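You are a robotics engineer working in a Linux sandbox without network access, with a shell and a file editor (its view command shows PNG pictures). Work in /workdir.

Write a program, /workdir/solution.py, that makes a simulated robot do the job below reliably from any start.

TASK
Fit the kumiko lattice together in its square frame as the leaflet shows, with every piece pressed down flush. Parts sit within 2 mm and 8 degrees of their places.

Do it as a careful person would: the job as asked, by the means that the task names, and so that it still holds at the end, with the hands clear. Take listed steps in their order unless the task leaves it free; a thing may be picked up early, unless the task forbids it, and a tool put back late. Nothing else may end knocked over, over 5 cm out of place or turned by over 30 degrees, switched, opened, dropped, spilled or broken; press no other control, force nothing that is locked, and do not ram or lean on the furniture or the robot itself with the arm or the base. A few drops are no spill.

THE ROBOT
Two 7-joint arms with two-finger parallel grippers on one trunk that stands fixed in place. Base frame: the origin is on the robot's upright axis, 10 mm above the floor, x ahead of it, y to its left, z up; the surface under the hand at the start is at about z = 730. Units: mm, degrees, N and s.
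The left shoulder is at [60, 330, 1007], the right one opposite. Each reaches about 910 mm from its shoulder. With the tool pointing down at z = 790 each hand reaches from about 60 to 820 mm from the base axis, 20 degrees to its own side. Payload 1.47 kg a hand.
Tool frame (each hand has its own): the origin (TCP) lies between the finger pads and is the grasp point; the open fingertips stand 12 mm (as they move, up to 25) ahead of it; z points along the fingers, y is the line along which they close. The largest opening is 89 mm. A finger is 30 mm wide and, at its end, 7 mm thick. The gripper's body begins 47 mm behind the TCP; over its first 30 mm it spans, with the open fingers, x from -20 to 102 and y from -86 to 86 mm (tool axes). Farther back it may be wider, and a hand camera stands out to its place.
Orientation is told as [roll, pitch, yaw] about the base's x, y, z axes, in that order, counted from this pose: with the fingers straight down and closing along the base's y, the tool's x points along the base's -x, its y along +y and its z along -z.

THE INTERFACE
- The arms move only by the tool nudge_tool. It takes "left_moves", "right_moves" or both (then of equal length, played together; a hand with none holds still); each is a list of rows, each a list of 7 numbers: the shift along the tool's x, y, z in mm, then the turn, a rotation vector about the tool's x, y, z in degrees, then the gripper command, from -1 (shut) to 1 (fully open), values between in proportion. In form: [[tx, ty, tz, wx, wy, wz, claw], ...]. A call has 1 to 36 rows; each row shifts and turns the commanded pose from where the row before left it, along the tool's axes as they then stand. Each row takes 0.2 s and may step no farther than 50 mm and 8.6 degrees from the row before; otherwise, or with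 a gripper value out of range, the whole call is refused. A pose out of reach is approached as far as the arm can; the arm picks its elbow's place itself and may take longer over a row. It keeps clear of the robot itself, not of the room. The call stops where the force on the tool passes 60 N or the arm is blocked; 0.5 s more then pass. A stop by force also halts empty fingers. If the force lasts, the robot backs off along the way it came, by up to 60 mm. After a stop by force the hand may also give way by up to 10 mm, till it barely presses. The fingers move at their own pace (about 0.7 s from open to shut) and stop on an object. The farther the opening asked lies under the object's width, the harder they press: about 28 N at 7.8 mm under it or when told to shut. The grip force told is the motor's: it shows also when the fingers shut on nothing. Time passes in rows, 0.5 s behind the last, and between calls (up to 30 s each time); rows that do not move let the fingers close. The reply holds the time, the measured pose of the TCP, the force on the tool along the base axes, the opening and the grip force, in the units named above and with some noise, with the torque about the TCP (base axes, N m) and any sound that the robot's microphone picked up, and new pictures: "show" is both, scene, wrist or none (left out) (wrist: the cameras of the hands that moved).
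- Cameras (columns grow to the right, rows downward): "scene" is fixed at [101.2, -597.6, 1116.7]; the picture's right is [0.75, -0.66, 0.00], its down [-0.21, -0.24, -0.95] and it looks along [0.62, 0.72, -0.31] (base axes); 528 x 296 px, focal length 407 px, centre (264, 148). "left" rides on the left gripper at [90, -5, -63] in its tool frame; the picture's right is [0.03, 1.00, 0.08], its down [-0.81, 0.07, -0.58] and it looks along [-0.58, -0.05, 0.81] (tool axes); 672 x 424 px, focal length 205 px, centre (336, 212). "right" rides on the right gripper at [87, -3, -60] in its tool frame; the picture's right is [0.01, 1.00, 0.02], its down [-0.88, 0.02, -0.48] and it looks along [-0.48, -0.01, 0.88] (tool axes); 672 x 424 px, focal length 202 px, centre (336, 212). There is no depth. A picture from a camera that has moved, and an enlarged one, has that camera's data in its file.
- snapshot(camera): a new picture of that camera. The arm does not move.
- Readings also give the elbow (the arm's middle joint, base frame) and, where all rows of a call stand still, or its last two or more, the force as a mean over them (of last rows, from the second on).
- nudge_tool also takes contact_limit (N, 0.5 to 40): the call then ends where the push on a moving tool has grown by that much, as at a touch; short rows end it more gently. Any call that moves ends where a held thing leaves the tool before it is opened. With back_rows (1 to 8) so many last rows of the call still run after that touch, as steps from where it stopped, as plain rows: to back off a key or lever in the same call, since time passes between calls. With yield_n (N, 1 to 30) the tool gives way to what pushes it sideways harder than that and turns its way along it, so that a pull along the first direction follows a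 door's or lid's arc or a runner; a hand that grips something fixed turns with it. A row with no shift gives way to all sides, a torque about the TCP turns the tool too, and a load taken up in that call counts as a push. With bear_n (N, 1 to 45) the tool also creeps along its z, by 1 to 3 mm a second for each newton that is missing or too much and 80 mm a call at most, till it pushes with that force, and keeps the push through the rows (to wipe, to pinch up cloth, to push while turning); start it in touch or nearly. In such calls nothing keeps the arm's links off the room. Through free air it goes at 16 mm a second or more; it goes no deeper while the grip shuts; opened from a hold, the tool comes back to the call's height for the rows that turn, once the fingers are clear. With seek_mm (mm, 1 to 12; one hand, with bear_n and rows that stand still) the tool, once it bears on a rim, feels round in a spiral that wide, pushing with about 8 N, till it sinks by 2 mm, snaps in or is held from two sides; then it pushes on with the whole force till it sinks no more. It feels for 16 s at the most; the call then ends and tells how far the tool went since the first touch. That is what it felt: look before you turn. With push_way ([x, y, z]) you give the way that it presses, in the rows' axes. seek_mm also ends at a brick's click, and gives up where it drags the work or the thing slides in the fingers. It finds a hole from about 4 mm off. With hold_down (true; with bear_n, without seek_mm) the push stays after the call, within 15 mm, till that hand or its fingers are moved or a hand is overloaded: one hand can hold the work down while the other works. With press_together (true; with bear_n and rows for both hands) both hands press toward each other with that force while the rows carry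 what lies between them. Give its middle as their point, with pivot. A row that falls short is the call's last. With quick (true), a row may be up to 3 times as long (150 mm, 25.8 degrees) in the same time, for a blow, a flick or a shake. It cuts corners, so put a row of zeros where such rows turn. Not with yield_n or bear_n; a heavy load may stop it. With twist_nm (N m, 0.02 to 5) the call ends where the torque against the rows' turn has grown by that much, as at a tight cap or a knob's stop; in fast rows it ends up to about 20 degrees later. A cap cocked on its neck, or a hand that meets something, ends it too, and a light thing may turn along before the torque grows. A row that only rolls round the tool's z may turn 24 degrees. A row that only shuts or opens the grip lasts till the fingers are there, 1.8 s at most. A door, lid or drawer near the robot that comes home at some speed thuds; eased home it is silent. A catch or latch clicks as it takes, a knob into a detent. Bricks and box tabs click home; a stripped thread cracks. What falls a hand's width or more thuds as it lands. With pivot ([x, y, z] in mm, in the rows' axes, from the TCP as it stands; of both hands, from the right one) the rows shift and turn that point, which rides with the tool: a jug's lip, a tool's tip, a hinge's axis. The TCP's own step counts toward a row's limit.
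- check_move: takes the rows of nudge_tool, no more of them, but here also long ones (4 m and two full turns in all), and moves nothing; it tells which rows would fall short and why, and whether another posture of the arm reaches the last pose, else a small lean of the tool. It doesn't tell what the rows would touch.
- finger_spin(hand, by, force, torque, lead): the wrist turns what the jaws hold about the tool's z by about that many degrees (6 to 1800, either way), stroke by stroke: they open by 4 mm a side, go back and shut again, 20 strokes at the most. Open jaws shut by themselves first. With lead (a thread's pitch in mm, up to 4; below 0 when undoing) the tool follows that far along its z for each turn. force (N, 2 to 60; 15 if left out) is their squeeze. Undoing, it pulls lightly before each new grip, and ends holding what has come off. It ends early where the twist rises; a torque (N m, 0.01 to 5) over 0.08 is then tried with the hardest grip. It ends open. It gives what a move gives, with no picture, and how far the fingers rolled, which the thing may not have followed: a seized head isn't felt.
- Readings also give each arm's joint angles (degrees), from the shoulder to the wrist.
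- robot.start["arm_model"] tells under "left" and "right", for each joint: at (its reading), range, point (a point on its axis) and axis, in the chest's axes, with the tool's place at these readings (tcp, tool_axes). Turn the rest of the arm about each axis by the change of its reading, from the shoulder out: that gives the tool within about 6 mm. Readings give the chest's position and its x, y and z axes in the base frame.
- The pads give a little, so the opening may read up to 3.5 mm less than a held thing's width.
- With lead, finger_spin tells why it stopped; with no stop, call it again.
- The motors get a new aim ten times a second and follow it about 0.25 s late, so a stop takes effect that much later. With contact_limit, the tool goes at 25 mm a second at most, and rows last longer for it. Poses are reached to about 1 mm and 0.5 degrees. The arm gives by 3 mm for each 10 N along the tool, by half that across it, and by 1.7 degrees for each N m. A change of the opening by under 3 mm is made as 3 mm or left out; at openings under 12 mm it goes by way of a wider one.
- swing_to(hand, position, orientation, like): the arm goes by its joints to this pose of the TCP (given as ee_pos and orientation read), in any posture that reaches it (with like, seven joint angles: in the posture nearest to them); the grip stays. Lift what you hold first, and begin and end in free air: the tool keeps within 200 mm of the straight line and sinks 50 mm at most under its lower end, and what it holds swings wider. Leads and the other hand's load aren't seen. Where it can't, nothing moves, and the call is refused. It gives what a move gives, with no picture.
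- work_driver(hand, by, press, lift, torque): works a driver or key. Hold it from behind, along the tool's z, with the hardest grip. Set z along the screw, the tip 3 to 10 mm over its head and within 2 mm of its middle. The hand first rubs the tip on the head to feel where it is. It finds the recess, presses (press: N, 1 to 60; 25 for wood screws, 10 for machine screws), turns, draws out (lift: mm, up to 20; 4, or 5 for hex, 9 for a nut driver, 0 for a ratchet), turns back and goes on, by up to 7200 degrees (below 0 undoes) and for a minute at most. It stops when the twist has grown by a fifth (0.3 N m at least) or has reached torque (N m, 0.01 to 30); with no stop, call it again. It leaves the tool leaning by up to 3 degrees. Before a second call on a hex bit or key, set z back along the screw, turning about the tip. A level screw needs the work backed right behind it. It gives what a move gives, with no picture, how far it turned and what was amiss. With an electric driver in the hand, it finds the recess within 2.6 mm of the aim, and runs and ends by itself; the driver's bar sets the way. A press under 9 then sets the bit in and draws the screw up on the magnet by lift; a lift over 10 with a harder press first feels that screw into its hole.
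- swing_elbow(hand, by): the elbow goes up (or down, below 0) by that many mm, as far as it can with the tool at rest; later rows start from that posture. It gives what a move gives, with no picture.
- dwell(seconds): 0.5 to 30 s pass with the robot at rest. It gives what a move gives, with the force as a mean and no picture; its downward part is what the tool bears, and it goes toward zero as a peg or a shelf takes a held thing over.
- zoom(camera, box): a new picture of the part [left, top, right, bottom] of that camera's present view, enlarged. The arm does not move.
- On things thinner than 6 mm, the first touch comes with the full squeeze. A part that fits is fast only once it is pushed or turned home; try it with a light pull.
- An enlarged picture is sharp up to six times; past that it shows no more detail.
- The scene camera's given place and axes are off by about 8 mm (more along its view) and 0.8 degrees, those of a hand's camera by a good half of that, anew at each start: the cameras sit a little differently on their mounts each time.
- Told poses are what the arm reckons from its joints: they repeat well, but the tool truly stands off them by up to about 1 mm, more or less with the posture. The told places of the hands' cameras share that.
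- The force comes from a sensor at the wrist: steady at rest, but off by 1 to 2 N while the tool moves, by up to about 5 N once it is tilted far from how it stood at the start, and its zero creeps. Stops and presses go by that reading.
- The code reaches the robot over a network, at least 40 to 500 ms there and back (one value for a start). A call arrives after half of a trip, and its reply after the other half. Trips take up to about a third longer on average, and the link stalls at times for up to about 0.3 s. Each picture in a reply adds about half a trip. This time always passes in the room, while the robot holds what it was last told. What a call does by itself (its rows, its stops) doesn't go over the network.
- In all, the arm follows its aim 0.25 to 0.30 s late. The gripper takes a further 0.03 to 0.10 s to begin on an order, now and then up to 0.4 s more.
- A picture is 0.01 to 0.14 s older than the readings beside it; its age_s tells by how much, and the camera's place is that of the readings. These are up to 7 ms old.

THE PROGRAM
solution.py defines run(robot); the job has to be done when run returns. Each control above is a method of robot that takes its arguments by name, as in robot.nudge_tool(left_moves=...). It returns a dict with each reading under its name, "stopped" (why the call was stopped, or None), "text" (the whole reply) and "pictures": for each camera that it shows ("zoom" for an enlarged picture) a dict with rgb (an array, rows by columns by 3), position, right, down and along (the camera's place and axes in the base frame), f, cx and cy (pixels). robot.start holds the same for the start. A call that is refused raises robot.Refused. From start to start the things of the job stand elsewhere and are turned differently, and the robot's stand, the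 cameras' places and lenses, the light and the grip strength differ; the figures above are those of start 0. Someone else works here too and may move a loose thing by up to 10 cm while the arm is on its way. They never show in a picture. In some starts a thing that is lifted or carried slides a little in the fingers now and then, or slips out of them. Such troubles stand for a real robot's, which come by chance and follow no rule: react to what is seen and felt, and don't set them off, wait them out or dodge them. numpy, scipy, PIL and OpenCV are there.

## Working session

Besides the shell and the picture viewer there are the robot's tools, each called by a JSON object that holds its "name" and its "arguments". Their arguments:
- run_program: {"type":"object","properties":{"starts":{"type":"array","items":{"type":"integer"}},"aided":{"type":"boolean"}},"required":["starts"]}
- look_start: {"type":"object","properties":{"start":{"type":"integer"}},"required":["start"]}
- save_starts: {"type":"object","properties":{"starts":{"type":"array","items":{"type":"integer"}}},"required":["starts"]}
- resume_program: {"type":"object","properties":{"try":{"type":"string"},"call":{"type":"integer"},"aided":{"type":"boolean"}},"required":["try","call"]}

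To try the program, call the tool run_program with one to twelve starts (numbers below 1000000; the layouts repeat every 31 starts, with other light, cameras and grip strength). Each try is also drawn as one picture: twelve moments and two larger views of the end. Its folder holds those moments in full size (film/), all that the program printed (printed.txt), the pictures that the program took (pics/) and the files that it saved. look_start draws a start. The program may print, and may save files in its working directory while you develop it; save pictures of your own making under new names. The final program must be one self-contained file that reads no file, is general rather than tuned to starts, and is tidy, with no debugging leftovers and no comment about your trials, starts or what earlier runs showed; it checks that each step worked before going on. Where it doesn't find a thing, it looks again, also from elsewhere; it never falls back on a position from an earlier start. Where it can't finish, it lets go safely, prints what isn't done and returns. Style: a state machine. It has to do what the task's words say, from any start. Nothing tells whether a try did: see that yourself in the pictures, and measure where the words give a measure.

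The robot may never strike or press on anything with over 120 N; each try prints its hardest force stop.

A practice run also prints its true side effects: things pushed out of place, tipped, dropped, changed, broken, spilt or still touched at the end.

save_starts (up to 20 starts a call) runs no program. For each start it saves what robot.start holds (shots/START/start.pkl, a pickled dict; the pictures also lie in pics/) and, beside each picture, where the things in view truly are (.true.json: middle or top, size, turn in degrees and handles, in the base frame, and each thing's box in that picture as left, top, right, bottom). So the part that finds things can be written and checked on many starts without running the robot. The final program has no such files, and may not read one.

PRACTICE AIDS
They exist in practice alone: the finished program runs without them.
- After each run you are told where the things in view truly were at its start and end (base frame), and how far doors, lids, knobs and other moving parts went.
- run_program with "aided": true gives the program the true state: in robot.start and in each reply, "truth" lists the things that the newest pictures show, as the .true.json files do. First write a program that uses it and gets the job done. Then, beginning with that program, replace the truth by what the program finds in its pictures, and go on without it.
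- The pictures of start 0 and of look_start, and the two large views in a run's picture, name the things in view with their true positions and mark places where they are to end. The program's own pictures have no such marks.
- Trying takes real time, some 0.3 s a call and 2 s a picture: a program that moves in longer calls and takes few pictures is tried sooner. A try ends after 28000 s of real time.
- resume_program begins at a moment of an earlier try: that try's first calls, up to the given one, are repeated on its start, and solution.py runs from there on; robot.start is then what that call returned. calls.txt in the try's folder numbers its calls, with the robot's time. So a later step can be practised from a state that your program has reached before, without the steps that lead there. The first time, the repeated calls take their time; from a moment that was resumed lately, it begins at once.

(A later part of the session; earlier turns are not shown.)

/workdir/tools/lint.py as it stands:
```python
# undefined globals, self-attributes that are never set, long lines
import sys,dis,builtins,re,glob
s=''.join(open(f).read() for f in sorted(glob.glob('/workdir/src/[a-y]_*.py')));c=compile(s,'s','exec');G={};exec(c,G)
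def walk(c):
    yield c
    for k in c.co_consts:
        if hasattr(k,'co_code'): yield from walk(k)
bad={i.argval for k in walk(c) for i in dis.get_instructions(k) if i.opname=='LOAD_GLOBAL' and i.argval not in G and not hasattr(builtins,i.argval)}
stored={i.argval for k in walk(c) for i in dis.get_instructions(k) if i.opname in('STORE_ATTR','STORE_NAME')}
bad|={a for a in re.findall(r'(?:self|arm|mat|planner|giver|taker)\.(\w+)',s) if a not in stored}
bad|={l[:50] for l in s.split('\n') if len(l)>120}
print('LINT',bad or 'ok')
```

```bash
cd /workdir; ls; wc -l src/*.py; cat final.sh
```

```text
__pycache__
build.sh
dev
final.sh
pics
runs
shots
solution.py
src
start0
tools
view
  231 src/a_geometry.py
  195 src/b_vision.py
  338 src/c_survey.py
  253 src/d_arm.py
  318 src/e_plan.py
  498 src/f_job.py
 1833 total
#!/bin/sh
cd /workdir; cat src/[a-y]_*.py > solution.py; python tools/lint.py; wc -l solution.py; md5sum solution.py
```

```bash
cd /workdir; cat src/f_job.py
```

```text
# ----------------------------------------------------------------- the job

# About how high the frame's top is, till it has been measured.
USUAL_TOP = 775.0
# Where the left hand looks for the frame, till it sees it.
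FIRST_LOOKS = [(580, 80, 1000), (520, -40, 1000), (560, 220, 1000)]
# Hand poses (offset from the frame's top, yaw, lean) from which the left camera is calibrated; the right mirrors them.
CALIBRATION_POSES = [((-75, 0, 55), 0, 25), ((-40, 60, 90), -85, 0), ((-80, 0, 100), 55, 10), ((-60, 20, 100), -25, 45)]
# Rounds of spots that the left camera surveys; the right mirrors them.
# They count from the mat's middle or, till the mat has been found, from the frame's.
SURVEY_ROUNDS = [[(-90, 110), (90, 110), (90, 320), (-90, 320)],
                 [(0, 50), (0, 220), (180, 310), (0, 430), (-210, 360), (-210, 120)]]
# How far apart, along a strip, two hands hold it.
HAND_SPACING = 48.0
# A piece that is felt to stand less than this many mm proud is flush.
FLUSH = 1.5
SETBACKS_PER_PIECE = 6


class Job:
    """The state machine: each state is a method that returns the next state.

    unfold > calibrate > gauge > survey > choose > ... > review > finish, and from choose, by way of begin:
      approach > grasp > carry > line_up > let_in > release > press > inspect   seats a piece,
      approach > grasp > nudge or relay > set_down                              moves it for a better grasp,
      approach > grasp > hand_over                                              rights a strip that has toppled,
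      shove > survey                                                            frees one that is hemmed in.
    Trouble in any state leads to recover; what is held is then set down, and a new survey follows.
    Too much trouble over one piece leads to finish.
    """

    def __init__(self, robot):
        self.robot = robot
        self.arms = [Arm(robot, "left"), Arm(robot, "right")]
        self.kit, self.frame, self.mat, self.loose = Kit(USUAL_UNIT), None, None, []
        self.sightings, self.home, self.surveyed = [], None, False
        self.todo, self.done = leaflet_places(USUAL_UNIT), []
        # The work in hand: which arm has which piece by which grasp, and the pose that it is to bring it to.
        self.arm, self.piece, self.hold, self.target = self.arms[0], None, None, None
        self.place = self.plan = None
        self.tries, self.failed, self.setbacks, self.reviews = Counter(), [], 0, 0

    def run(self):
        state = self.unfold
        while state:
            try:
                state = state()
            except (Trouble, self.robot.Refused, ValueError, cv2.error) as trouble:
                print(f"Setback in {state.__name__}: {trouble}")
                if state == self.finish:
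                    break
                self.setbacks += 1
                state = self.finish if self.setbacks > SETBACKS_PER_PIECE else self.recover
        if self.todo:
            print(f"Not done: {', '.join(place.name for place in self.todo)}.")
        else:
            print("The lattice is complete.")

    # -- helpers

    def count(self, what, limit):
        """Count a try at something, and give it up after so many."""
        self.tries[what] += 1
        if self.tries[what] > limit:
            raise Trouble(f"{what} did not succeed")

    def other(self, arm):
        return self.arms[1 - self.arms.index(arm)]

    def seated(self, place):
        """The body of a piece that sits in that place."""
        return self.kit.body(place.kind, self.frame.pose @ place.pose, place.stance)

    def rail(self):
        """A point on top of the frame's near rail."""
        return self.frame.pose @ (self.kit.unit * np.array([-(FRAME_IN + FRAME_OUT) / 2, 0, HEIGHT / 2]))

    def lattice(self):
        return [self.frame, *map(self.seated, self.done)]

    def around(self, piece, reach=60.0):
        """The other bodies within that many mm of the piece."""
        return [body for body in self.lattice() + self.loose
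                if body is not piece and gap(body.outline(), piece.outline()) < reach]

    def planner(self):
        return Planner(self.arms, self.mat, self.home, self.lattice(), self.loose, self.failed)

    def open_places(self):
        """The places that the leaflet's present step still has to fill."""
        return [place for place in self.todo if place.step == self.todo[0].step]

    def spare(self, piece):
        """Whether more loose pieces lie as this one does than there are places for."""
        def alike(things):
            return sum((thing.kind, thing.stance) == (piece.kind, piece.stance) for thing in things)
        return alike(self.loose) > alike(self.todo)

    def candidates(self, kind, stance):
        """The loose pieces to deal with next: any that lie on the frame, or else those that can serve as asked."""
        in_the_way = [piece for piece in self.loose if gap(piece.outline(), self.frame.outline()) < -4]
        if in_the_way and self.setbacks < SETBACKS_PER_PIECE / 2:
            return in_the_way
        return [piece for piece in self.loose if piece.kind == kind and (piece.stance == stance or self.spare(piece))]

    def goal(self, place, like):
        """A piece's pose in that place, the way round that is most like the given pose."""
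        goals = [self.frame.pose @ place.pose @ turn(z=spin) for spin in SPINS[place.kind]]
        return min(goals, key=lambda goal: abs(wrap(goal.yaw() - like.yaw())))

    def nearly_seated(self, piece, place):
        """Whether the piece only wants pressing to be in that place."""
        return (abs((self.goal(place, piece.pose).inv() @ piece.pose).six()) < (3, 3, 4, 8, 8, 8)).all()

    def height(self):
        """How far the piece in hand hangs above its target."""
        return (self.target.inv() @ self.arm.pose @ self.hold.hand.inv()).t[2]

    def bring(self, arm, target):
        """Bring a hand and its load to the target, over everything, with the other hand out of the way."""
        self.other(arm).park()
        if not arm.load_width:
            arm.tuck_elbow()
        top = max(body.top() for body in [self.frame, *self.loose]) if self.mat else USUAL_TOP
        hang = max(-(arm.load @ pose.R[2]).min(initial=-29) for pose in (arm.pose, target))
        arm.travel(target, top + hang + 16, 30.0 if arm.load_width else 45.0)

    def look_at(self, piece):
        view = self.arm.look(piece.pose.t, 320 if piece.shape.high[0] < 60 else 205)
        return self.mat.balance(view, [self.frame])

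    def adopt_calibration(self, top=None):
        """Take the kit's size, the frame's pose and the cameras' seats from the sightings; returns their misses."""
        unit, pose, (self.arms[0].mount, self.arms[1].mount), misses = solve_calibration(self.sightings, top)
        self.kit, self.todo = Kit(unit), leaflet_places(unit)
        self.frame, self.home = self.kit.body("frame", pose), pose.t
        for hand, view, _ in self.sightings:
            view.pose = view.told @ self.arms[hand].mount
        return misses

    def fit_lattice(self, views, others, pose, spread=1.5, slop=0.15):
        """Fit the frame and the seated pieces, starting from that pose; returns whether they were seen."""
        before, level = self.frame.pose, self.mat.level + (FRAME_HEIGHT - HEIGHT / 2) * self.kit.unit
        self.frame.pose = shift(*pose.t[:2], level) @ turn(z=before.yaw() + wrap(pose.yaw() - before.yaw(), 90))
        seen = fit(views, self.lattice(), others, (spread, spread, 1.5, 0.2, 0.2, spread / 2), slop=slop) > 0.42
        if not seen:
            self.frame.pose = before
        return seen

    def take(self, arm, piece, hold):
        """Shut the arm's fingers on the piece; returns whether it is now the piece in hand."""
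        taken = arm.take(hold.width, hold.hand.inv() @ piece.shape.vertices)
        if taken:
            self.arm, self.piece, self.hold = arm, piece, hold
        return taken

    def let_go(self):
        """Leave the piece in hand at its target, and draw the fingers off it."""
        self.arm.let_go()
        self.piece.pose = self.target @ turn(z=-self.plan.pick.spin)
        self.arm.rise(self.hold.depth + 4)

    # -- states: getting to know the scene

    def unfold(self):
        """Bring both arms into their usual posture."""
        for arm in self.arms:
            arm.unwind()
            arm.straighten()
        return self.calibrate

    def calibrate(self):
        """Measure the empty frame from many sides, and with it how the cameras sit on the hands."""
        self.sightings = []

        def sight(arm, pose):
            self.bring(arm, arm.drawn_in(pose.shifted(UP * 6 * self.setbacks), 20))
            view = arm.look()
            frame = self.kit.body("frame", spot_frame(view, self.kit.unit, USUAL_TOP + np.arange(-40, 41, 10)))
            fit([view], [frame], [], (4, 4, 6, 0.7, 0.7, 2))
            if fit([view], [frame], [], (3, 3, 4, 0.7, 0.7, 1.5)) < 0.42:
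                return None
            seen = view.pose.inv() @ frame.pose
            self.sightings.append((self.arms.index(arm), view, Pose(seen.R, seen.t / self.kit.unit)))
            return frame.pose

        rough = next(filter(None, (sight(self.arms[0], hand_pose(spot, 0, 25)) for spot in FIRST_LOOKS)), None)
        if not rough:
            raise Trouble("the frame is not to be seen")
        for arm, (offset, yaw, lean) in itertools.product(self.arms, CALIBRATION_POSES):
            position = np.r_[rough.t[:2], USUAL_TOP] + np.multiply(offset, (1, arm.side, 1))
            sight(arm, hand_pose(position, yaw * arm.side, lean))
        while min(sum(sighting[0] == hand for sighting in self.sightings) for hand in (0, 1)) >= 3:
            misses = self.adopt_calibration()
            if misses.max() < 1.8:
                return self.gauge
            del self.sightings[misses.argmax()]
        raise Trouble("the pictures of the frame disagree")

    def gauge(self):
        """Feel how high the frame's top is, which the pictures tell least well."""
        self.arm = max(self.arms, key=lambda arm: arm.slack(shift(*self.rail())))
        self.bring(self.arm, hand_pose(self.rail() + UP * 60))
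        proud = self.arm.press(self.rail(), force=5.0)
        if abs(proud) > 6:
            raise Trouble("the frame is not felt where it was seen")
        self.adopt_calibration(self.rail()[2] + proud)
        return self.survey

    def survey(self):
        """Find the mat, the frame and the loose pieces; look from more sides if any are missing."""
        views, centre = [], self.frame.pose.t
        self.arm.park()
        for spots in SURVEY_ROUNDS:
            middle = np.r_[(self.mat or self.frame).pose.t[:2], centre[2]]
            for arm, (x, y) in itertools.product(reversed(self.arms), spots):
                spot = middle + (x - 8 * self.setbacks, y * arm.side, 0)
                arm.asked_opening = FULL_OPENING
                self.bring(arm, arm.drawn_in(hand_pose(spot + (-60, 0, 220), 0, 20), 20))
                views.append(arm.look(spot - UP * 10, 340))
            if not self.mat:
                self.mat = find_mat(views, self.frame, centre[2] - (FRAME_HEIGHT - HEIGHT / 2) * self.kit.unit)
                self.mat.leaflet = find_leaflet(views + [view for _, view, _ in self.sightings], self.mat)
                for arm in self.arms:
                    arm.obstacles = [self.mat.leaflet, self.mat.wall()]
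            near = sorted(views, key=lambda view: norm(view.pose.t - centre))[:4]
            guesses = itertools.chain([self.frame.pose], (spot_frame(view, self.kit.unit, centre[2:]) for view in near))
            if not any(self.fit_lattice(near, [], guess, 3.0, 0.8) for guess in guesses):
                raise Trouble("the frame is not to be seen")
            known = self.lattice()
            for view in views:
                self.mat.balance(view, known)
            rated = find_pieces(views, self.kit, self.mat, known, map(self.seated, self.open_places()))
            self.loose = best_pieces(rated, known, SURE)
            if not missing(known + self.loose):
                break
        rated += find_strays(views, self.kit, self.mat, known + self.loose)
        self.loose, self.surveyed = best_pieces(rated, known, SEEN), True
        return self.choose

    def choose(self):
        """Decide what to do next: empty the hand, look round, press a piece home, fetch one, or first right it."""
        if not self.todo:
            return self.review
        self.count("getting hold of a piece", 10)
        planner, places = self.planner(), self.open_places()
        if self.arm.load_width:
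            self.target = planner.resting_place(self.arm, self.piece, self.hold)
            return self.relay
        if not self.surveyed:
            return self.survey
        kind, stance = places[0].kind, places[0].stance
        pieces = self.candidates(kind, stance)
        if not pieces:
            raise Trouble(f"no piece for the {places[0].name} is to be seen")
        ready = [piece for piece in pieces if (piece.kind, piece.stance) == (kind, stance)]
        for place, piece in itertools.product(places, ready):
            if self.nearly_seated(piece, place):
                self.loose.remove(piece)
                self.place, self.arm = place, max(self.arms, key=lambda arm: arm.slack(piece.pose))
                return self.press
        for place in places if ready else []:
            self.place, self.plan = place, planner.next_move(ready, self.frame.pose @ place.pose)
            if self.plan:
                return self.begin
        awkward = [piece for piece in pieces if piece not in ready]
        for piece in sorted(awkward, key=lambda piece: piece.stance != ON_SIDE):
            self.plan = (piece.kind == kind and planner.turning(piece, stance)) or planner.clearing(piece)
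            if self.plan:
                return self.begin
        raise Trouble(f"there is no way to take a piece for the {places[0].name}")

    def begin(self):
        """Start on the plan that was chosen."""
        return self.shove if isinstance(self.plan, Shove) else self.approach

    # -- states: getting hold of a piece

    def shove(self):
        """Slide a strip or the frame along with the shut fingertips."""
        _, body, self.arm, hand, way = self.plan
        self.failed.append(hand)
        self.arm.asked_opening = 0.0
        self.bring(self.arm, hand.shifted(UP * 40))
        if not self.arm.touch(hand.shifted(UP * 30), step=4.0):
            self.arm.touch(hand, 3.0)
        if self.arm.pose.t[2] > hand.t[2] + 3:
            raise Trouble("the fingers landed on something")
        self.arm.touch(hand.shifted(way), 20.0 if body is self.frame else 6.0, 3.0)
        body.pose = body.pose.shifted(direction(way) * ((self.arm.pose.t - hand.t) @ direction(way) - SHOVE_RUN_UP))
        self.arm.move(self.arm.pose.shifted(-2 * direction(way)))
        self.arm.rise(30)
        return self.survey

    def approach(self):
        """Hover over the piece and see exactly how it and its neighbours lie."""
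        self.count("grasping", 8)
        _, piece, self.arm, grasp, planned, self.target, _ = self.plan
        self.arm.asked_opening = planned.opening
        self.bring(self.arm, planned.hand.shifted(piece.pose.R[:, 2] * (grasp.depth + 18)))
        view = self.look_at(piece)
        for neighbour in self.around(piece, 22):
            if neighbour in self.loose:
                refit([view], neighbour, self.around(neighbour))
        rating = refit([view], piece, self.around(piece))
        if rating < SEEN:
            raise Trouble("the piece is not where it was")
        pick = self.planner().pick(self.arm, piece, grasp, planned.spin, least_room=1.5)
        if not pick or pick.cost > planned.cost + 2.5 or norm((planned.hand.inv() @ pick.hand).six()) > 20:
            return self.choose
        self.plan = self.plan._replace(pick=pick)
        return self.grasp

    def grasp(self):
        """Feel down beside the piece and shut the fingers on it."""
        _, piece, arm, grasp, pick, _, then = self.plan
        arm.asked_opening = pick.opening
        up = piece.pose.R[:, 2]
        arm.move(pick.hand.shifted(up * (grasp.depth + 14)))
        if not arm.touch(pick.hand.shifted(up * (grasp.depth + 3)), 3.0, 4.0):
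            arm.touch(pick.hand, 3.0)
        short = grasp.hand.inv() @ grasp.middle - arm.pose.inv() @ piece.pose @ turn(z=pick.spin) @ grasp.middle
        hold = grasp._replace(hand=grasp.hand @ shift(short[0], 0, short[2]))
        blocked = arm.pose.t[2] - pick.hand.t[2] > max(2, grasp.depth / 4)
        if blocked or not self.take(arm, piece, hold):
            self.failed.append(pick.hand)
            arm.rise(grasp.depth + 4)
            return self.choose
        self.loose.remove(piece)
        arm.move(arm.pose.shifted(UP * 8), step=4.0)
        askew = then == "carry" and piece.kind in STRIPS and arm.opening > grasp.width + 0.9
        return self.choose if askew and self.tries["grasping"] < 3 else getattr(self, then)

    def nudge(self):
        """Draw the piece in hand a little aside, just over the mat."""
        self.arm.move((self.target @ self.hold.hand).shifted(UP * 8), step=4.0)
        return self.set_down

    def relay(self):
        """Carry the piece in hand to a free spot."""
        hand = self.target @ self.hold.hand
        self.bring(self.arm, hand.shifted(UP * 26))
        self.arm.touch(hand.shifted(UP * 12), step=4.0)
        return self.set_down

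    def set_down(self):
        """Lower the piece in hand till it rests, and let go."""
        if not self.arm.touch((self.target @ self.hold.hand).shifted(-UP * 12)) or self.height() > 11:
            raise Trouble("the piece did not come to rest")
        self.let_go()
        self.loose.append(self.piece)
        return self.choose

    def hand_over(self):
        """Roll a strip by a quarter turn, by passing it between hands that stand at right angles."""
        giver, taker = self.arm, self.other(self.arm)
        meeting = shift(HANDY[0] - self.hold.middle[0], 0, self.frame.top() + 55)
        self.bring(giver, meeting @ turn(x=-45 * giver.side) @ self.hold.hand)
        stance = handed_stance(self.piece.stance, giver, self.plan.pick.spin)
        strip = self.kit.body(self.piece.kind, giver.pose @ self.hold.hand.inv() @ turn(x=90 * giver.side), stance)
        _, width, height = 2 * strip.shape.high
        middle = np.array([self.hold.middle[0] + HAND_SPACING, 0, 0])
        hold = Grasp(0, shift(middle[0], 0, 2 - height / 2 + fingertip(width)), middle, width, height - 2)
        taker.asked_opening = width + 16
        taker.travel(strip.pose @ hold.hand @ shift(z=90))
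        taker.move(strip.pose @ hold.hand @ shift(z=30))
        if taker.touch(strip.pose @ hold.hand, 4.0, 3.0) or not self.take(taker, strip, hold):
            taker.move(taker.pose @ shift(z=90))
            raise Trouble("the other hand missed the strip")
        giver.let_go()
        giver.move(giver.pose @ shift(z=20), giver.pose @ shift(z=90), step=20.0)
        self.surveyed = False
        return self.choose

    # -- states: seating a piece

    def carry(self):
        """Bring the piece in hand to just over its place."""
        hand, rim = self.target @ self.hold.hand, HEIGHT * self.kit.unit
        self.bring(self.arm, hand.shifted(UP * (rim + 16)))
        self.arm.touch(hand.shifted(UP * (rim + 5)), step=4.0)
        return self.line_up

    def line_up(self):
        """See the lattice, and how the piece sits in the hand, in the same pictures."""
        self.count("letting the piece in", 3)
        arm, piece = self.arm, self.piece
        piece.pose = arm.pose @ self.hold.hand.inv()
        views = [arm.look(), arm.look(piece.pose.t + arm.pose.R[:, 0] * (45 if piece.kind == "bar" else 8), 420)]
        if not self.fit_lattice(views, [piece], self.frame.pose):
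            raise Trouble("the frame is not where it was")
        slid, pads = self.kit.body(piece.kind, piece.pose.shifted(-3 * UP), piece.stance), arm.pose @ shift(z=-18)
        firm = fit(views, [piece], self.lattice(), (1.5, 0.5, 1, 0.5, 0.8, 0.4), axes=pads)
        if fit(views, [slid], self.lattice(), (5, 0.5, 4.5, 0.5, 3, 0.4), axes=pads) > firm + 0.05:
            piece.pose = slid.pose
        self.hold, self.target = self.hold._replace(hand=piece.pose.inv() @ arm.pose), self.goal(self.place, piece.pose)
        return self.let_in

    def let_in(self):
        """Lower the piece by touch; where it lands on an edge, feel round for the way in."""
        arm, rim = self.arm, HEIGHT * self.kit.unit

        def hand(height, offset=Pose()):
            return self.target @ shift(z=height) @ offset @ self.hold.hand

        low = self.planner().release_height(self.piece, hand(0), self.hold.width)
        low = min(self.hold.depth, rim if low is None else low)
        enough = min(low + 3, rim - 3.2)
        if self.height() > rim + 3:
            arm.move(hand(rim + 2), step=1.5)
        arm.touch(hand(low), step=1.5)
        for radius in (1.6, 2.0, 2.5):
            if self.height() > enough:
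                arm.bear([hand(self.height(), offset) for offset in feeling_round(self.piece.shape, radius)], 2.5)
        return self.line_up if self.height() > enough else self.release

    def release(self):
        """Let go. A lower bar is first centred in its slots, since its notches guide the upper ones."""
        if (self.piece.kind, self.piece.stance) == ("bar", NOTCH_UP):
            for _ in range(2):
                self.arm.bear([self.target @ shift(z=self.height()) @ self.hold.hand] * 3, 3.0)
        self.let_go()
        return self.press

    def press(self):
        """Press the piece down and feel that it is flush; in doubt, compare it with the frame's rail."""
        piece = self.seated(self.place)
        opening = 0.0 if piece.kind in STRIPS else 2 * (RING_IN - 1.5) * self.kit.unit
        at_both_ends = piece.kind == "bar" or (piece.kind, piece.stance) == ("cross", NOTCH_UP)
        for share in (-0.55, 0.55) if at_both_ends else (0,):
            point = piece.pose @ (piece.shape.high * (share, 0, 1))
            arm = self.arm = self.arm if self.arm.pressing_pose(point, opening) else self.other(self.arm)
            self.other(arm).park()
            proud = arm.press(point, opening)
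            if FLUSH < proud < 5:
                proud = arm.press(point, opening, 20.0) - arm.press(self.rail())
            if proud > FLUSH:
                piece.pose = piece.pose.shifted(UP * max(proud, 5))
                self.loose.append(piece)
                return self.choose
        return self.inspect

    def inspect(self):
        """See that the piece sits in its place."""
        arm, piece = self.arm, self.seated(self.place)
        arm.asked_opening = FULL_OPENING
        arm.travel(arm.drawn_in(hand_pose(piece.pose.t + UP * 60, arm.pose.yaw(), 15) @ shift(-35)), arm.pose.t[2])
        view = self.look_at(piece)
        self.fit_lattice([view], [piece], self.frame.pose)
        piece, swing = self.seated(self.place), np.degrees(1.5 / piece.shape.high[0])
        rating = fit_piece([view], piece, self.lattice(), (0.5, 0.5, 2, 1, swing, swing / 2), 0.15)
        if rating < SEEN or norm(piece.pose.t - self.seated(self.place).pose.t) > 4:
            raise Trouble(f"the {self.place.name} is not in its place")
        self.todo.remove(self.place)
        self.done.append(self.place)
        self.tries, self.failed, self.setbacks = Counter(), [], 0
        return self.choose

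    # -- states: setbacks and the end

    def recover(self):
        """Draw the hands out of the work and bring the arms back into their usual posture."""
        self.tries, self.surveyed = Counter(), False
        self.failed.append(self.arm.pose)
        for arm in (self.arm, self.other(self.arm)):
            if arm.pose.t[2] < USUAL_TOP + 150 and arm.touch(arm.pose.shifted(UP * 30), 8.0, 3.0) and arm.load_width:
                arm.let_go()
            with contextlib.suppress(Trouble):
                arm.park()
            arm.straighten()
        return self.choose if self.mat else self.calibrate

    def review(self):
        """See that every piece is still in its place."""
        self.reviews += 1
        self.bring(self.arm, self.arm.drawn_in(hand_pose(self.frame.pose.t + (-60, 0, 150), 0, 20), 20))
        view = self.look_at(self.frame)
        self.fit_lattice([view], [], self.frame.pose)
        shares = [colour_share([view], piece, [self.frame]) for piece in map(self.seated, self.done)]
        self.todo = [place for place, share in zip(self.done, shares) if share < 0.25]
        self.todo.sort(key=lambda place: place.step)
        self.done = [place for place in self.done if place not in self.todo]
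        return self.survey if self.todo and self.reviews < 3 else self.finish

    def finish(self):
        """Lay down anything that is still held, and take the hands away."""
        for arm in (self.arm, self.other(self.arm)):
            if arm.load_width:
                arm.touch(arm.pose.shifted(UP * (self.mat.level - arm.pose.t[2])), step=4.0)
                arm.let_go()
                arm.rise(20)
            arm.park()


def run(robot):
    Job(robot).run()
```

```bash
cd /workdir; cat src/d_arm.py
```

```text
# -------------------------------------------------------------------- arms

# Takes a vector from the hand's axes to the tool's.
FLIP = np.array([1.0, -1.0, -1.0])
# The outermost points of the gripper's body, its camera and the wrist, in the hand's axes.
BULK = np.array([(106, 16, 47), (106, 48, 47), (118, 48, 85), (75, 55, 52), (40, 70, 60), (0, 88, 45), (-40, 70, 60),
                 (45, 45, 250), (0, 80, 250), (-75, 55, 280)])
BULK = np.r_[BULK, BULK * (1, -1, 1)]
NO_LOAD = np.zeros((0, 3))
# The least distance, in mm, that the gripper and its load keep from an obstacle, and the like for the elbow's axis.
BERTH, ELBOW_BERTH = 9.0, 160.0


class Trouble(Exception):
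    """A step did not work out."""


def hand_pose(position, yaw=0.0, lean=0.0):
    """A hand that points down, turned by the yaw and then leaning back from its camera."""
    return shift(*position) @ turn(z=yaw) @ turn(y=-lean)


def release_opening(width):
    """The least opening that surely frees a piece of that width."""
    return max(width + 4.5, 12.5)


def turn_joints(points, axes, angles):
    """The points and axes of an arm's joints, once each joint has turned by its angle."""
    link, joints = Pose(), []
    for point, axis, angle in zip(np.array(points), np.array(axes), angles):
        joints.append((link @ point, link.R @ axis))
        link = link @ shift(*point) @ turn(*axis * angle) @ shift(*-point)
    return np.array(joints).transpose(1, 0, 2)


class Arm:
    """One arm. A hand's pose is its TCP's, with z up the fingers and x toward the camera."""

    def __init__(self, robot, name):
        self.robot, self.name, self.side = robot, name, 1 if name == "left" else -1
        self.model, self.shoulder = robot.start["arm_model"][name], np.array([60.0, 330.0 * self.side, 1007.0])
        self.rest = hand_pose((410, 350 * self.side, 1000))
        self.read(robot.start)
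        self.asked_opening, self.mount = FULL_OPENING, Pose()
        self.obstacles, self.load, self.load_width = [], NO_LOAD, 0.0
        self.lens = View(robot.start["pictures"][name], self.mount, None)
        self.bracket = self.pose.inv() @ self.lens.told

    def read(self, reply):
        def value(key):
            return np.array(reply[f"{self.name}_{key}"], float)
        R = Rotation.from_euler("xyz", value("orientation"), degrees=True).as_matrix()
        self.pose = Pose(R, value("ee_pos")) @ turn(z=180)
        self.joints, self.elbow = value("joint angles"), value("elbow")
        self.opening, self.stopped = float(value("opening")), reply["stopped"]

    def wrist(self, pose):
        """Where the wrist stands from the shoulder."""
        return pose.t + 247 * pose.R[:, 2] - self.shoulder

    def slack(self, pose):
        """How many mm of reach are left at the pose."""
        wrist = self.wrist(pose)
        axial = wrist @ pose.R[:, 2]
        return 649 - np.hypot(axial, np.sqrt(wrist @ wrist - axial ** 2) - 76)

    def clearance(self, pose):
        """How much room the gripper and its load have to spare from the obstacles at the pose."""
        points = pose @ np.r_[BULK, self.load]
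        return min((body.distance(points).min() for body in self.obstacles), default=np.inf) - BERTH

    def strain(self, pose):
        """What the pose costs the arm; infinite where the arm can't take it."""
        wrist, slack = self.wrist(pose), self.slack(pose)
        twist = wrap(pose.yaw() - np.degrees(np.arctan2(wrist[1], wrist[0])))
        margin = min(slack, 400 - slack, 3 * (135 - abs(twist)), 2 * self.clearance(pose))
        return 12 / margin if margin > 10 else np.inf

    def splay(self, elbow, pose):
        """How far the elbow stands out to its side of the upright plane through shoulder and wrist."""
        return (elbow - self.shoulder) @ direction(np.cross(UP, self.wrist(pose))) * self.side

    def free_run(self, poses):
        """How many of the poses the arm passes, by the least motion of its joints, before its elbow nears a wall."""
        points, axes = turn_joints(self.model["point"], self.model["axis"], self.joints - self.model["at"])
        points = points - points[0] + self.shoulder
        for count, (start, end) in enumerate(zip([self.pose, *poses], poses)):
            jacobian = np.c_[np.radians(np.cross(axes, start.t - points)), axes].T
            motion = np.r_[end.t - start.t, (end @ start.inv()).six()[3:]]
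            points, axes = turn_joints(points, axes, np.linalg.pinv(jacobian) @ motion)
            near = any(body.distance(points[3:4]) < ELBOW_BERTH for body in self.obstacles)
            if near and self.splay(points[3], end) > 60:
                return count
        return len(poses)

    def drawn_in(self, pose, margin=6.0):
        """The pose, drawn toward the shoulder till it is in reach and clear of the obstacles."""
        for _ in range(60):
            if min(self.slack(pose), self.clearance(pose)) > margin:
                break
            pose = pose.shifted(5 * direction((self.shoulder - pose.t) * (1, 1, 0)))
        return pose

    def follow(self, poses, step=45.0, **options):
        """Go straight from pose to pose; returns why the move was stopped, if it was."""
        if not all(self.slack(pose) > -30 for pose in poses):
            raise Trouble("a pose is out of reach")
        rows, claw = [], 2 * self.asked_opening / FULL_OPENING - 1
        for start, end in zip([self.pose, *poses], poses):
            whole = (start.inv() @ end).six()
            count = int(max(norm(whole[:3]) / step, norm(whole[3:]) / 8)) + 1
            for k in range(count):
                row = (Pose.of(whole * k / count).inv() @ Pose.of(whole * (k + 1) / count)).six()
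                rows.append([*(row * np.tile(FLIP, 2)).tolist(), claw])
        for first in range(0, len(rows), 36):
            self.read(self.robot.nudge_tool(**{f"{self.name}_moves": rows[first:first + 36]}, **options))
            if self.opening < self.load_width - 3:
                self.load, self.load_width = NO_LOAD, 0.0
                raise Trouble("the piece slipped out of the fingers")
            if self.stopped:
                break
        return self.stopped

    def is_at(self, pose):
        miss = (pose.inv() @ self.pose).six()
        return norm(miss[:3]) < 8 and norm(miss[3:]) < 3

    def move(self, *poses, step=45.0):
        """Go through the poses in free air, and make sure of arriving."""
        for way in (poses, poses[-1:]):
            if self.follow([*way, way[-1]], step):
                raise Trouble(self.stopped)
            if self.is_at(way[-1]):
                return
        raise Trouble("the arm fell short of a pose")

    def rise(self, height):
        """Draw the hand straight up. A push has to ease first, and parting from a piece may stop the move."""
        target = self.pose.shifted(UP * height)
        for _ in range(4):
            self.follow([target], 6.0)
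            if self.pose.t[2] > target.t[2] - 3:
                return
        raise Trouble("the hand does not come free")

    def travel(self, target, height=0.0, step=45.0):
        """Rise to the height, cross over with the wrist turning its free way round, and sink.

        Wherever the elbow nears a wall, the hand halts for it to be tucked in.
        """
        ends = [pose.shifted(UP * max(0, height - pose.t[2])) for pose in (self.pose, target)]
        yaws = [wrap(pose.yaw() + 20 * self.side) - 20 * self.side for pose in ends]
        start, end = (np.r_[(pose @ turn(z=-yaw)).six(), yaw] for pose, yaw in zip(ends, yaws))
        count = int(max(norm((end - start)[:3]) / step, norm((end - start)[3:]) / 7)) + 1
        way = [self.drawn_in(Pose.of(x[:6]) @ turn(z=x[6])) for x in np.linspace(start, end, count + 1)[1:-1]]
        way = [ends[0], ends[0], *way, ends[1]]
        while (count := self.free_run(way)) < len(way):
            halt = max(count - 1, 0)
            self.move(*way[:halt], way[halt].shifted(UP * 20), step=step)
            self.tuck_elbow()
            way = way[halt + 1:]
        self.move(*way, ends[1], target, step=step)

    def touch(self, target, force=2.5, step=2.0):
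        """Go to the target, feeling ahead; returns whether something was met."""
        return bool(self.follow([target], step, contact_limit=force))

    def bear(self, poses, force):
        """Go through the poses while pushing straight down with that force."""
        self.follow(poses, bear_n=force, push_way=(-UP @ self.pose.R * FLIP).tolist())

    def grip(self, opening):
        self.asked_opening = float(np.clip(opening, 0, FULL_OPENING))
        self.follow([self.pose] * 2)

    def take(self, width, load):
        """Shut the fingers on a piece; `load` is its corners in the hand's axes. Returns whether it is held."""
        opening = self.asked_opening
        self.grip(0)
        if abs(self.opening - width) > 2:
            self.grip(opening)
            return False
        self.load, self.load_width = load, width
        return True

    def let_go(self):
        opening, self.load, self.load_width = release_opening(self.load_width), NO_LOAD, 0.0
        self.grip(opening)

    def pressing_pose(self, point, opening):
        """The most upright pose in reach that puts the fingertips on the point, if any."""
        for lean, twist in itertools.product(range(0, 55, 6), (0, 45, -45, 90, -90)):
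            tips = hand_pose(point, self.pose.yaw() + twist, lean)
            hand = tips @ shift(FINGER_WIDTH / 2 if lean else 0, 0, fingertip(opening))
            if self.strain(hand) < np.inf:
                return hand
        return None

    def press(self, point, opening=0.0, force=10.0):
        """Press on the point with the fingertips; returns how much higher than that they came to rest.

        Shut fingers don't press on what stands far proud, as they would tip it over.
        """
        hand = self.pressing_pose(point, opening)
        if not hand:
            raise Trouble("a piece is out of reach for pressing")
        if self.asked_opening != opening:
            self.grip(opening)
        self.travel(hand.shifted(UP * 20), hand.t[2] + 20)
        self.touch(hand.shifted(-4 * UP), step=2.5)
        if opening or self.pose.t[2] - hand.t[2] < 5:
            self.bear([self.pose] * 6, force)
        proud = self.pose.t[2] - hand.t[2]
        self.rise(15)
        return proud

    def unwind(self):
        """Draw in a hand that stands far out to its side, turning the wrist toward the middle of its range."""
        if abs(self.pose.t[1]) > 350:
            winding = np.sign(self.model["axis"][6][2] * self.joints[6])
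            self.move(hand_pose((450, 330 * self.side, 1020), self.pose.yaw() - 40 * winding))

    def straighten(self):
        """Swing to the resting pose, into a posture with the elbow up."""
        self.read(self.robot.swing_to(hand=self.name, position=self.rest.t.tolist(),
                                      orientation=[0, 0, 180], like=[0, -20, 0, 125, 0, 70, 0]))
        if self.stopped:
            raise Trouble(self.stopped)

    def tuck_elbow(self):
        """Raise an elbow that has wandered outward, where it might meet a wall."""
        if self.splay(self.elbow, self.pose) > 50:
            self.read(self.robot.swing_elbow(hand=self.name, by=200))

    def park(self):
        if norm(self.pose.t - self.rest.t) > 20:
            self.travel(hand_pose((520, 220 * self.side, 980)), min(self.pose.t[2] + 70, 980))
            self.straighten()

    def look(self, at=None, focal=None):
        """Take a picture, enlarged to that focal length round a point if one is given."""
        if at is None:
            picture = self.robot.snapshot(camera=self.name)["pictures"][self.name]
        else:
            self.lens.pose = self.pose @ self.bracket @ self.mount
            half = self.lens.size / 2 * min(1, self.lens.focal / focal)
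            middle = self.lens.project(at).clip(half, self.lens.size - half)
            box = np.r_[middle - half, middle + half].clip(0, np.tile(self.lens.size, 2)).tolist()
            picture = self.robot.zoom(camera=self.name, box=box)["pictures"]["zoom"]
        return View(picture, self.mount, Body("gripper", gripper_shape(self.opening), self.pose))
```

```bash
cd /workdir; grep -n "def solve_calibration" -A48 src/*.py; cat dev/tail.py | head -80; cat tools/ev.py
```

```text
src/b_vision.py:173:def solve_calibration(sightings, top=None):
src/b_vision.py-174-    """Solve for the kit's unit, the frame's pose and each camera's seat on its hand.
src/b_vision.py-175-
src/b_vision.py-176-    A sighting is (hand index, view, the frame in camera axes and kit units).
src/b_vision.py-177-    `top` is the height at which the frame's top was felt.
src/b_vision.py-178-    Also returns how far, in mm, each sighting misses the solution.
src/b_vision.py-179-    """
src/b_vision.py-180-    def unpack(x):
src/b_vision.py-181-        return x[0], shift(*x[1:4]) @ turn(z=x[4]), [Pose.of(x[5:11]), Pose.of(x[11:17])]
src/b_vision.py-182-
src/b_vision.py-183-    def misses(x):
src/b_vision.py-184-        unit, frame, mounts = unpack(x)
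src/b_vision.py-185-        return np.array([(frame.inv() @ view.told @ mounts[hand] @ Pose(seen.R, seen.t * unit)).six()
src/b_vision.py-186-                         for hand, view, seen in sightings])
src/b_vision.py-187-
src/b_vision.py-188-    def residuals(x):
src/b_vision.py-189-        felt = 0 if top is None else (x[3] + x[0] * HEIGHT / 2 - top) / 0.2
src/b_vision.py-190-        return np.r_[(misses(x) / np.repeat([0.4, 0.12], 3)).ravel(), x[5:] / np.repeat([6, 0.6, 6, 0.6], 3), felt]
src/b_vision.py-191-
src/b_vision.py-192-    _, view, seen = sightings[0]
src/b_vision.py-193-    first = view.told @ Pose(seen.R, seen.t * USUAL_UNIT)
src/b_vision.py-194-    x = least_squares(residuals, np.r_[USUAL_UNIT, first.t, first.yaw(), np.zeros(12)], x_scale="jac").x
src/b_vision.py-195-    return (*unpack(x), norm(misses(x)[:, :3]))


# ======================= development hooks (not in the final program)
import pickle as _pk, time as _tm, zlib as _zl
np.set_printoptions(precision=2, suppress=True, linewidth=200)
_LOG = open('log.txt', 'w'); _N = [0]; _T0=_tm.time()
def log(*a): print('[%d]' % _N[0], *a, file=_LOG, flush=True)
class _Spy:
    def __init__(s, r): s._r = r; s.start = r.start; s.Refused = r.Refused
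    def __getattr__(s, n):
        def f(**k):
            _N[0] += 1
            r = getattr(s._r, n)(**k)
            h = k.get('hand') or ('left' if 'left_moves' in k else 'right')
            if h + '_ee_pos' in r:
                o = {a: b for a, b in k.items() if 'moves' not in a and n == 'nudge_tool'}
                st = (r['stopped'] or '').replace('the commanded pose', '|')
                log('  .', h[0], n[:5], len(k.get(h + '_moves', [])), o or '', 't', r['clock'], r[h + '_ee_pos'], r[h + '_orientation'], 'F', r[h + '_force'], 'M', r[h + '_moment'], 'op', r[h + '_opening'], 'g', r[h + '_gripper_force'], 'q', np.round(r[h + '_joint angles']).astype(int).tolist(), 'ey%d' % r[h + '_elbow'][1], st.split('|')[0].replace('the force on the tool changed by as much as was asked','TOUCH').replace('stopped in row','S'), r.get('sound', ''))
            elif 'pictures' in r: s.last = list(r['pictures'].values())[0]
            return r
        return f
_look = Arm.look; _VF = open('views.pkl', 'wb')
def _look2(self, *a, **k):
    v = _look(self, *a, **k); v.n = _N[0]
    pic = {k: x for k, x in self.robot.last.items() if k != 'rgb'}
    _pk.dump(dict(n=_N[0], hand=self.name, pic=pic, mount=self.mount.six(), pose=self.pose.six(), open=self.opening, zoom=bool(a or k)), _VF); _VF.flush()
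    return v
Arm.look = _look2
_fit = fit; _FF = open('fits.pkl', 'wb')
def _bd(b): return (b.kind, b.stance, b.pose.six())
def fit(views, group, others, spread, *a, **k):
    import sys
    fr = sys._getframe(1)
    while fr.f_code.co_name in ('<listcomp>', 'fit_piece', 'g'): fr = fr.f_back
    who = fr.f_code.co_name; g0 = [_bd(b) for b in group]; p0 = group[0].pose
    m = _fit(views, group, others, spread, *a, **k)
    if who not in ('confirm','<genexpr>'):
        _pk.dump(dict(n=_N[0], who=who, views=[v.n for v in views], before=g0, after=[_bd(b) for b in group], others=[_bd(b) for b in others], spread=spread, axes=k.get('axes') and k['axes'].six(), unit=max(group[0].shape.high[0] / np.concatenate([p[0] for p in PRISMS[group[0].kind]])[:, 0].max(), 0)), _FF); _FF.flush()
        log('    fit', who, group[0].kind, len(group), 'moved', (p0.inv() @ group[0].pose).six(), 'sup %.2f' % m)
    return m
def desc(p):
    if isinstance(p,Shove): return 'SHOVE %s%d %s w%s t%d c%.1f op at %s'%(p.piece.kind[0],p.piece.stance,p.arm.name[0].upper(),p.way[:2].round(),p.hand.tilt(),p.cost,p.piece.pose.six().round(1))
    g=p.grasp;ro=((p.piece.pose@turn(z=p.pick.spin)@g.hand).inv()@p.pick.hand).six()[3:]
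    return '%s l%d d%d m%d%s c%.1f op %.1f at %s'%(p.arm.name[0].upper(),round(g.hand.tilt()),g.depth,g.middle[0],' r%d'%norm(ro) if norm(ro)>1 else '',p.cost,p.pick.opening,p.piece.pose.six().round(1))
_isat = Arm.is_at
def _isat2(self, pose):
    m = (pose.inv() @ self.pose).six()
    if norm(m[:3]) > 5 or norm(m[3:]) > 2: log('NOTE miss', m.round(1))
    return _isat(self, pose)
Arm.is_at = _isat2
def _state(name):
    f = getattr(Job, name)
    @functools.wraps(f)
    def g(self):
        log('STATE', name, self.place and self.place.name); _CUR[:] = [name, self]; _SH.clear()
        if name in ('shove', 'approach'): log('plan', desc(self.plan))
        try: r = f(self)
        except Exception as e:
            log('TROUBLE', e)
            if not isinstance(e, Trouble):
                import traceback; log(traceback.format_exc())
            raise
        if name == 'grasp' and not self.arm.load_width: log('NOTE grasp missed')
        if name == 'line_up': log('held vs plan', (self.plan.grasp.hand @ self.hold.hand.inv()).six(), 'off', (self.target.inv() @ self.piece.pose).six())
        if name == 'let_in': log('RES sank to', (self.target.inv() @ self.arm.pose @ self.hold.hand.inv()).six())
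        if name == 'review': log('NOTE review', np.sort(_SH)[:4])
        return r
    setattr(Job, name, g)
_CUR = [None, None]; _SH = []
for _n in 'unfold calibrate gauge survey choose shove approach grasp nudge relay set_down hand_over carry line_up let_in release press inspect recover review finish'.split(): _state(_n)
def _after(owner, name, hook):
    f = owner[name] if isinstance(owner, dict) else getattr(owner, name)
    def g(*a, **k):
        r = f(*a, **k); hook(r, *a); return r
    owner.__setitem__(name, g) if isinstance(owner, dict) else setattr(owner, name, g)
def _found(r, rated, known, least):
    if least == SURE:
        R = sorted(rated, key=lambda e: -e[0]); D = lambda X: [(p.kind[0], p.stance, round(float(x), 2)) for x, p in X]
        log('found', len(r), D([e for e in R if e[1] in r][-3:]), D([e for e in R if all(gap(e[1].outline(), p.outline()) > -2 for p in r)][:2]))
_G = globals()
#!/usr/bin/env python
# ev.py BATCH : one line per start: events, extremes
import sys,re,glob
for d in sorted(glob.glob(f'/workdir/runs/{sys.argv[1]}*')):
    v=[];p=[];i=[];w=0;h=[];ev=[];t=0;F=0
    for l in open(d+'/log.txt'):
        m=re.match(r'\[(\d+)\] (.*)',l)
        if not m: continue
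        n,s=m.groups();f=[float(x) for x in re.findall(r'-?\d+\.?\d*(?:e[-+]?\d+)?',s)]
        if s.startswith('RES seen'): v.append(f[0])
        elif s.startswith('RES press'): p.append(f[0])
        elif s.startswith('RES inspect'): i.append((f[6],sum(x*x for x in f[:3])**.5))
        elif s.startswith('RES wiggle') and f[0]>1.7: ev.append(f'w{f[0]}@{n}')
        elif s.startswith('held vs') and (f[0]**2+f[2]**2)**.5>2.5: ev.append(f'slid{f[2]:.0f}@{n}')
        elif s.startswith('STATE') and s.split()[1] in ('shove','set_down','hand_over'): ev.append(f'{s.split()[1]}@{n}')
        elif s.startswith('found'): ev.append(f'found{f[0]:.0f}')
        elif s.startswith('NOTE review'): ev.append('rev%.2f'%f[0])
        elif s.startswith(('TROUBLE','NOTE')): ev.append('{%s %s}'%(n,s[:80]))
        elif ' t ' in s and ' F [' in s: t=float(s.split(' t ')[1].split()[0]);F=max(F,sum(float(x)**2 for x in s.split(' F [')[1].split(']')[0].split(','))**.5)
    last=open(d+'/printed.txt').read().strip().split('\n')[-1][:60]
    print(d.split('start')[1],f'[{n}] {t:.0f}s F{F:.0f}','v%.2f'%min(v,default=9),'p%.1f..%.1f'%(min(p,default=0),max(p,default=0)),'i%.2f/%.1f'%(min([x[0] for x in i],default=9),max([x[1] for x in i],default=0)),' '.join(ev),'=>',last)
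```

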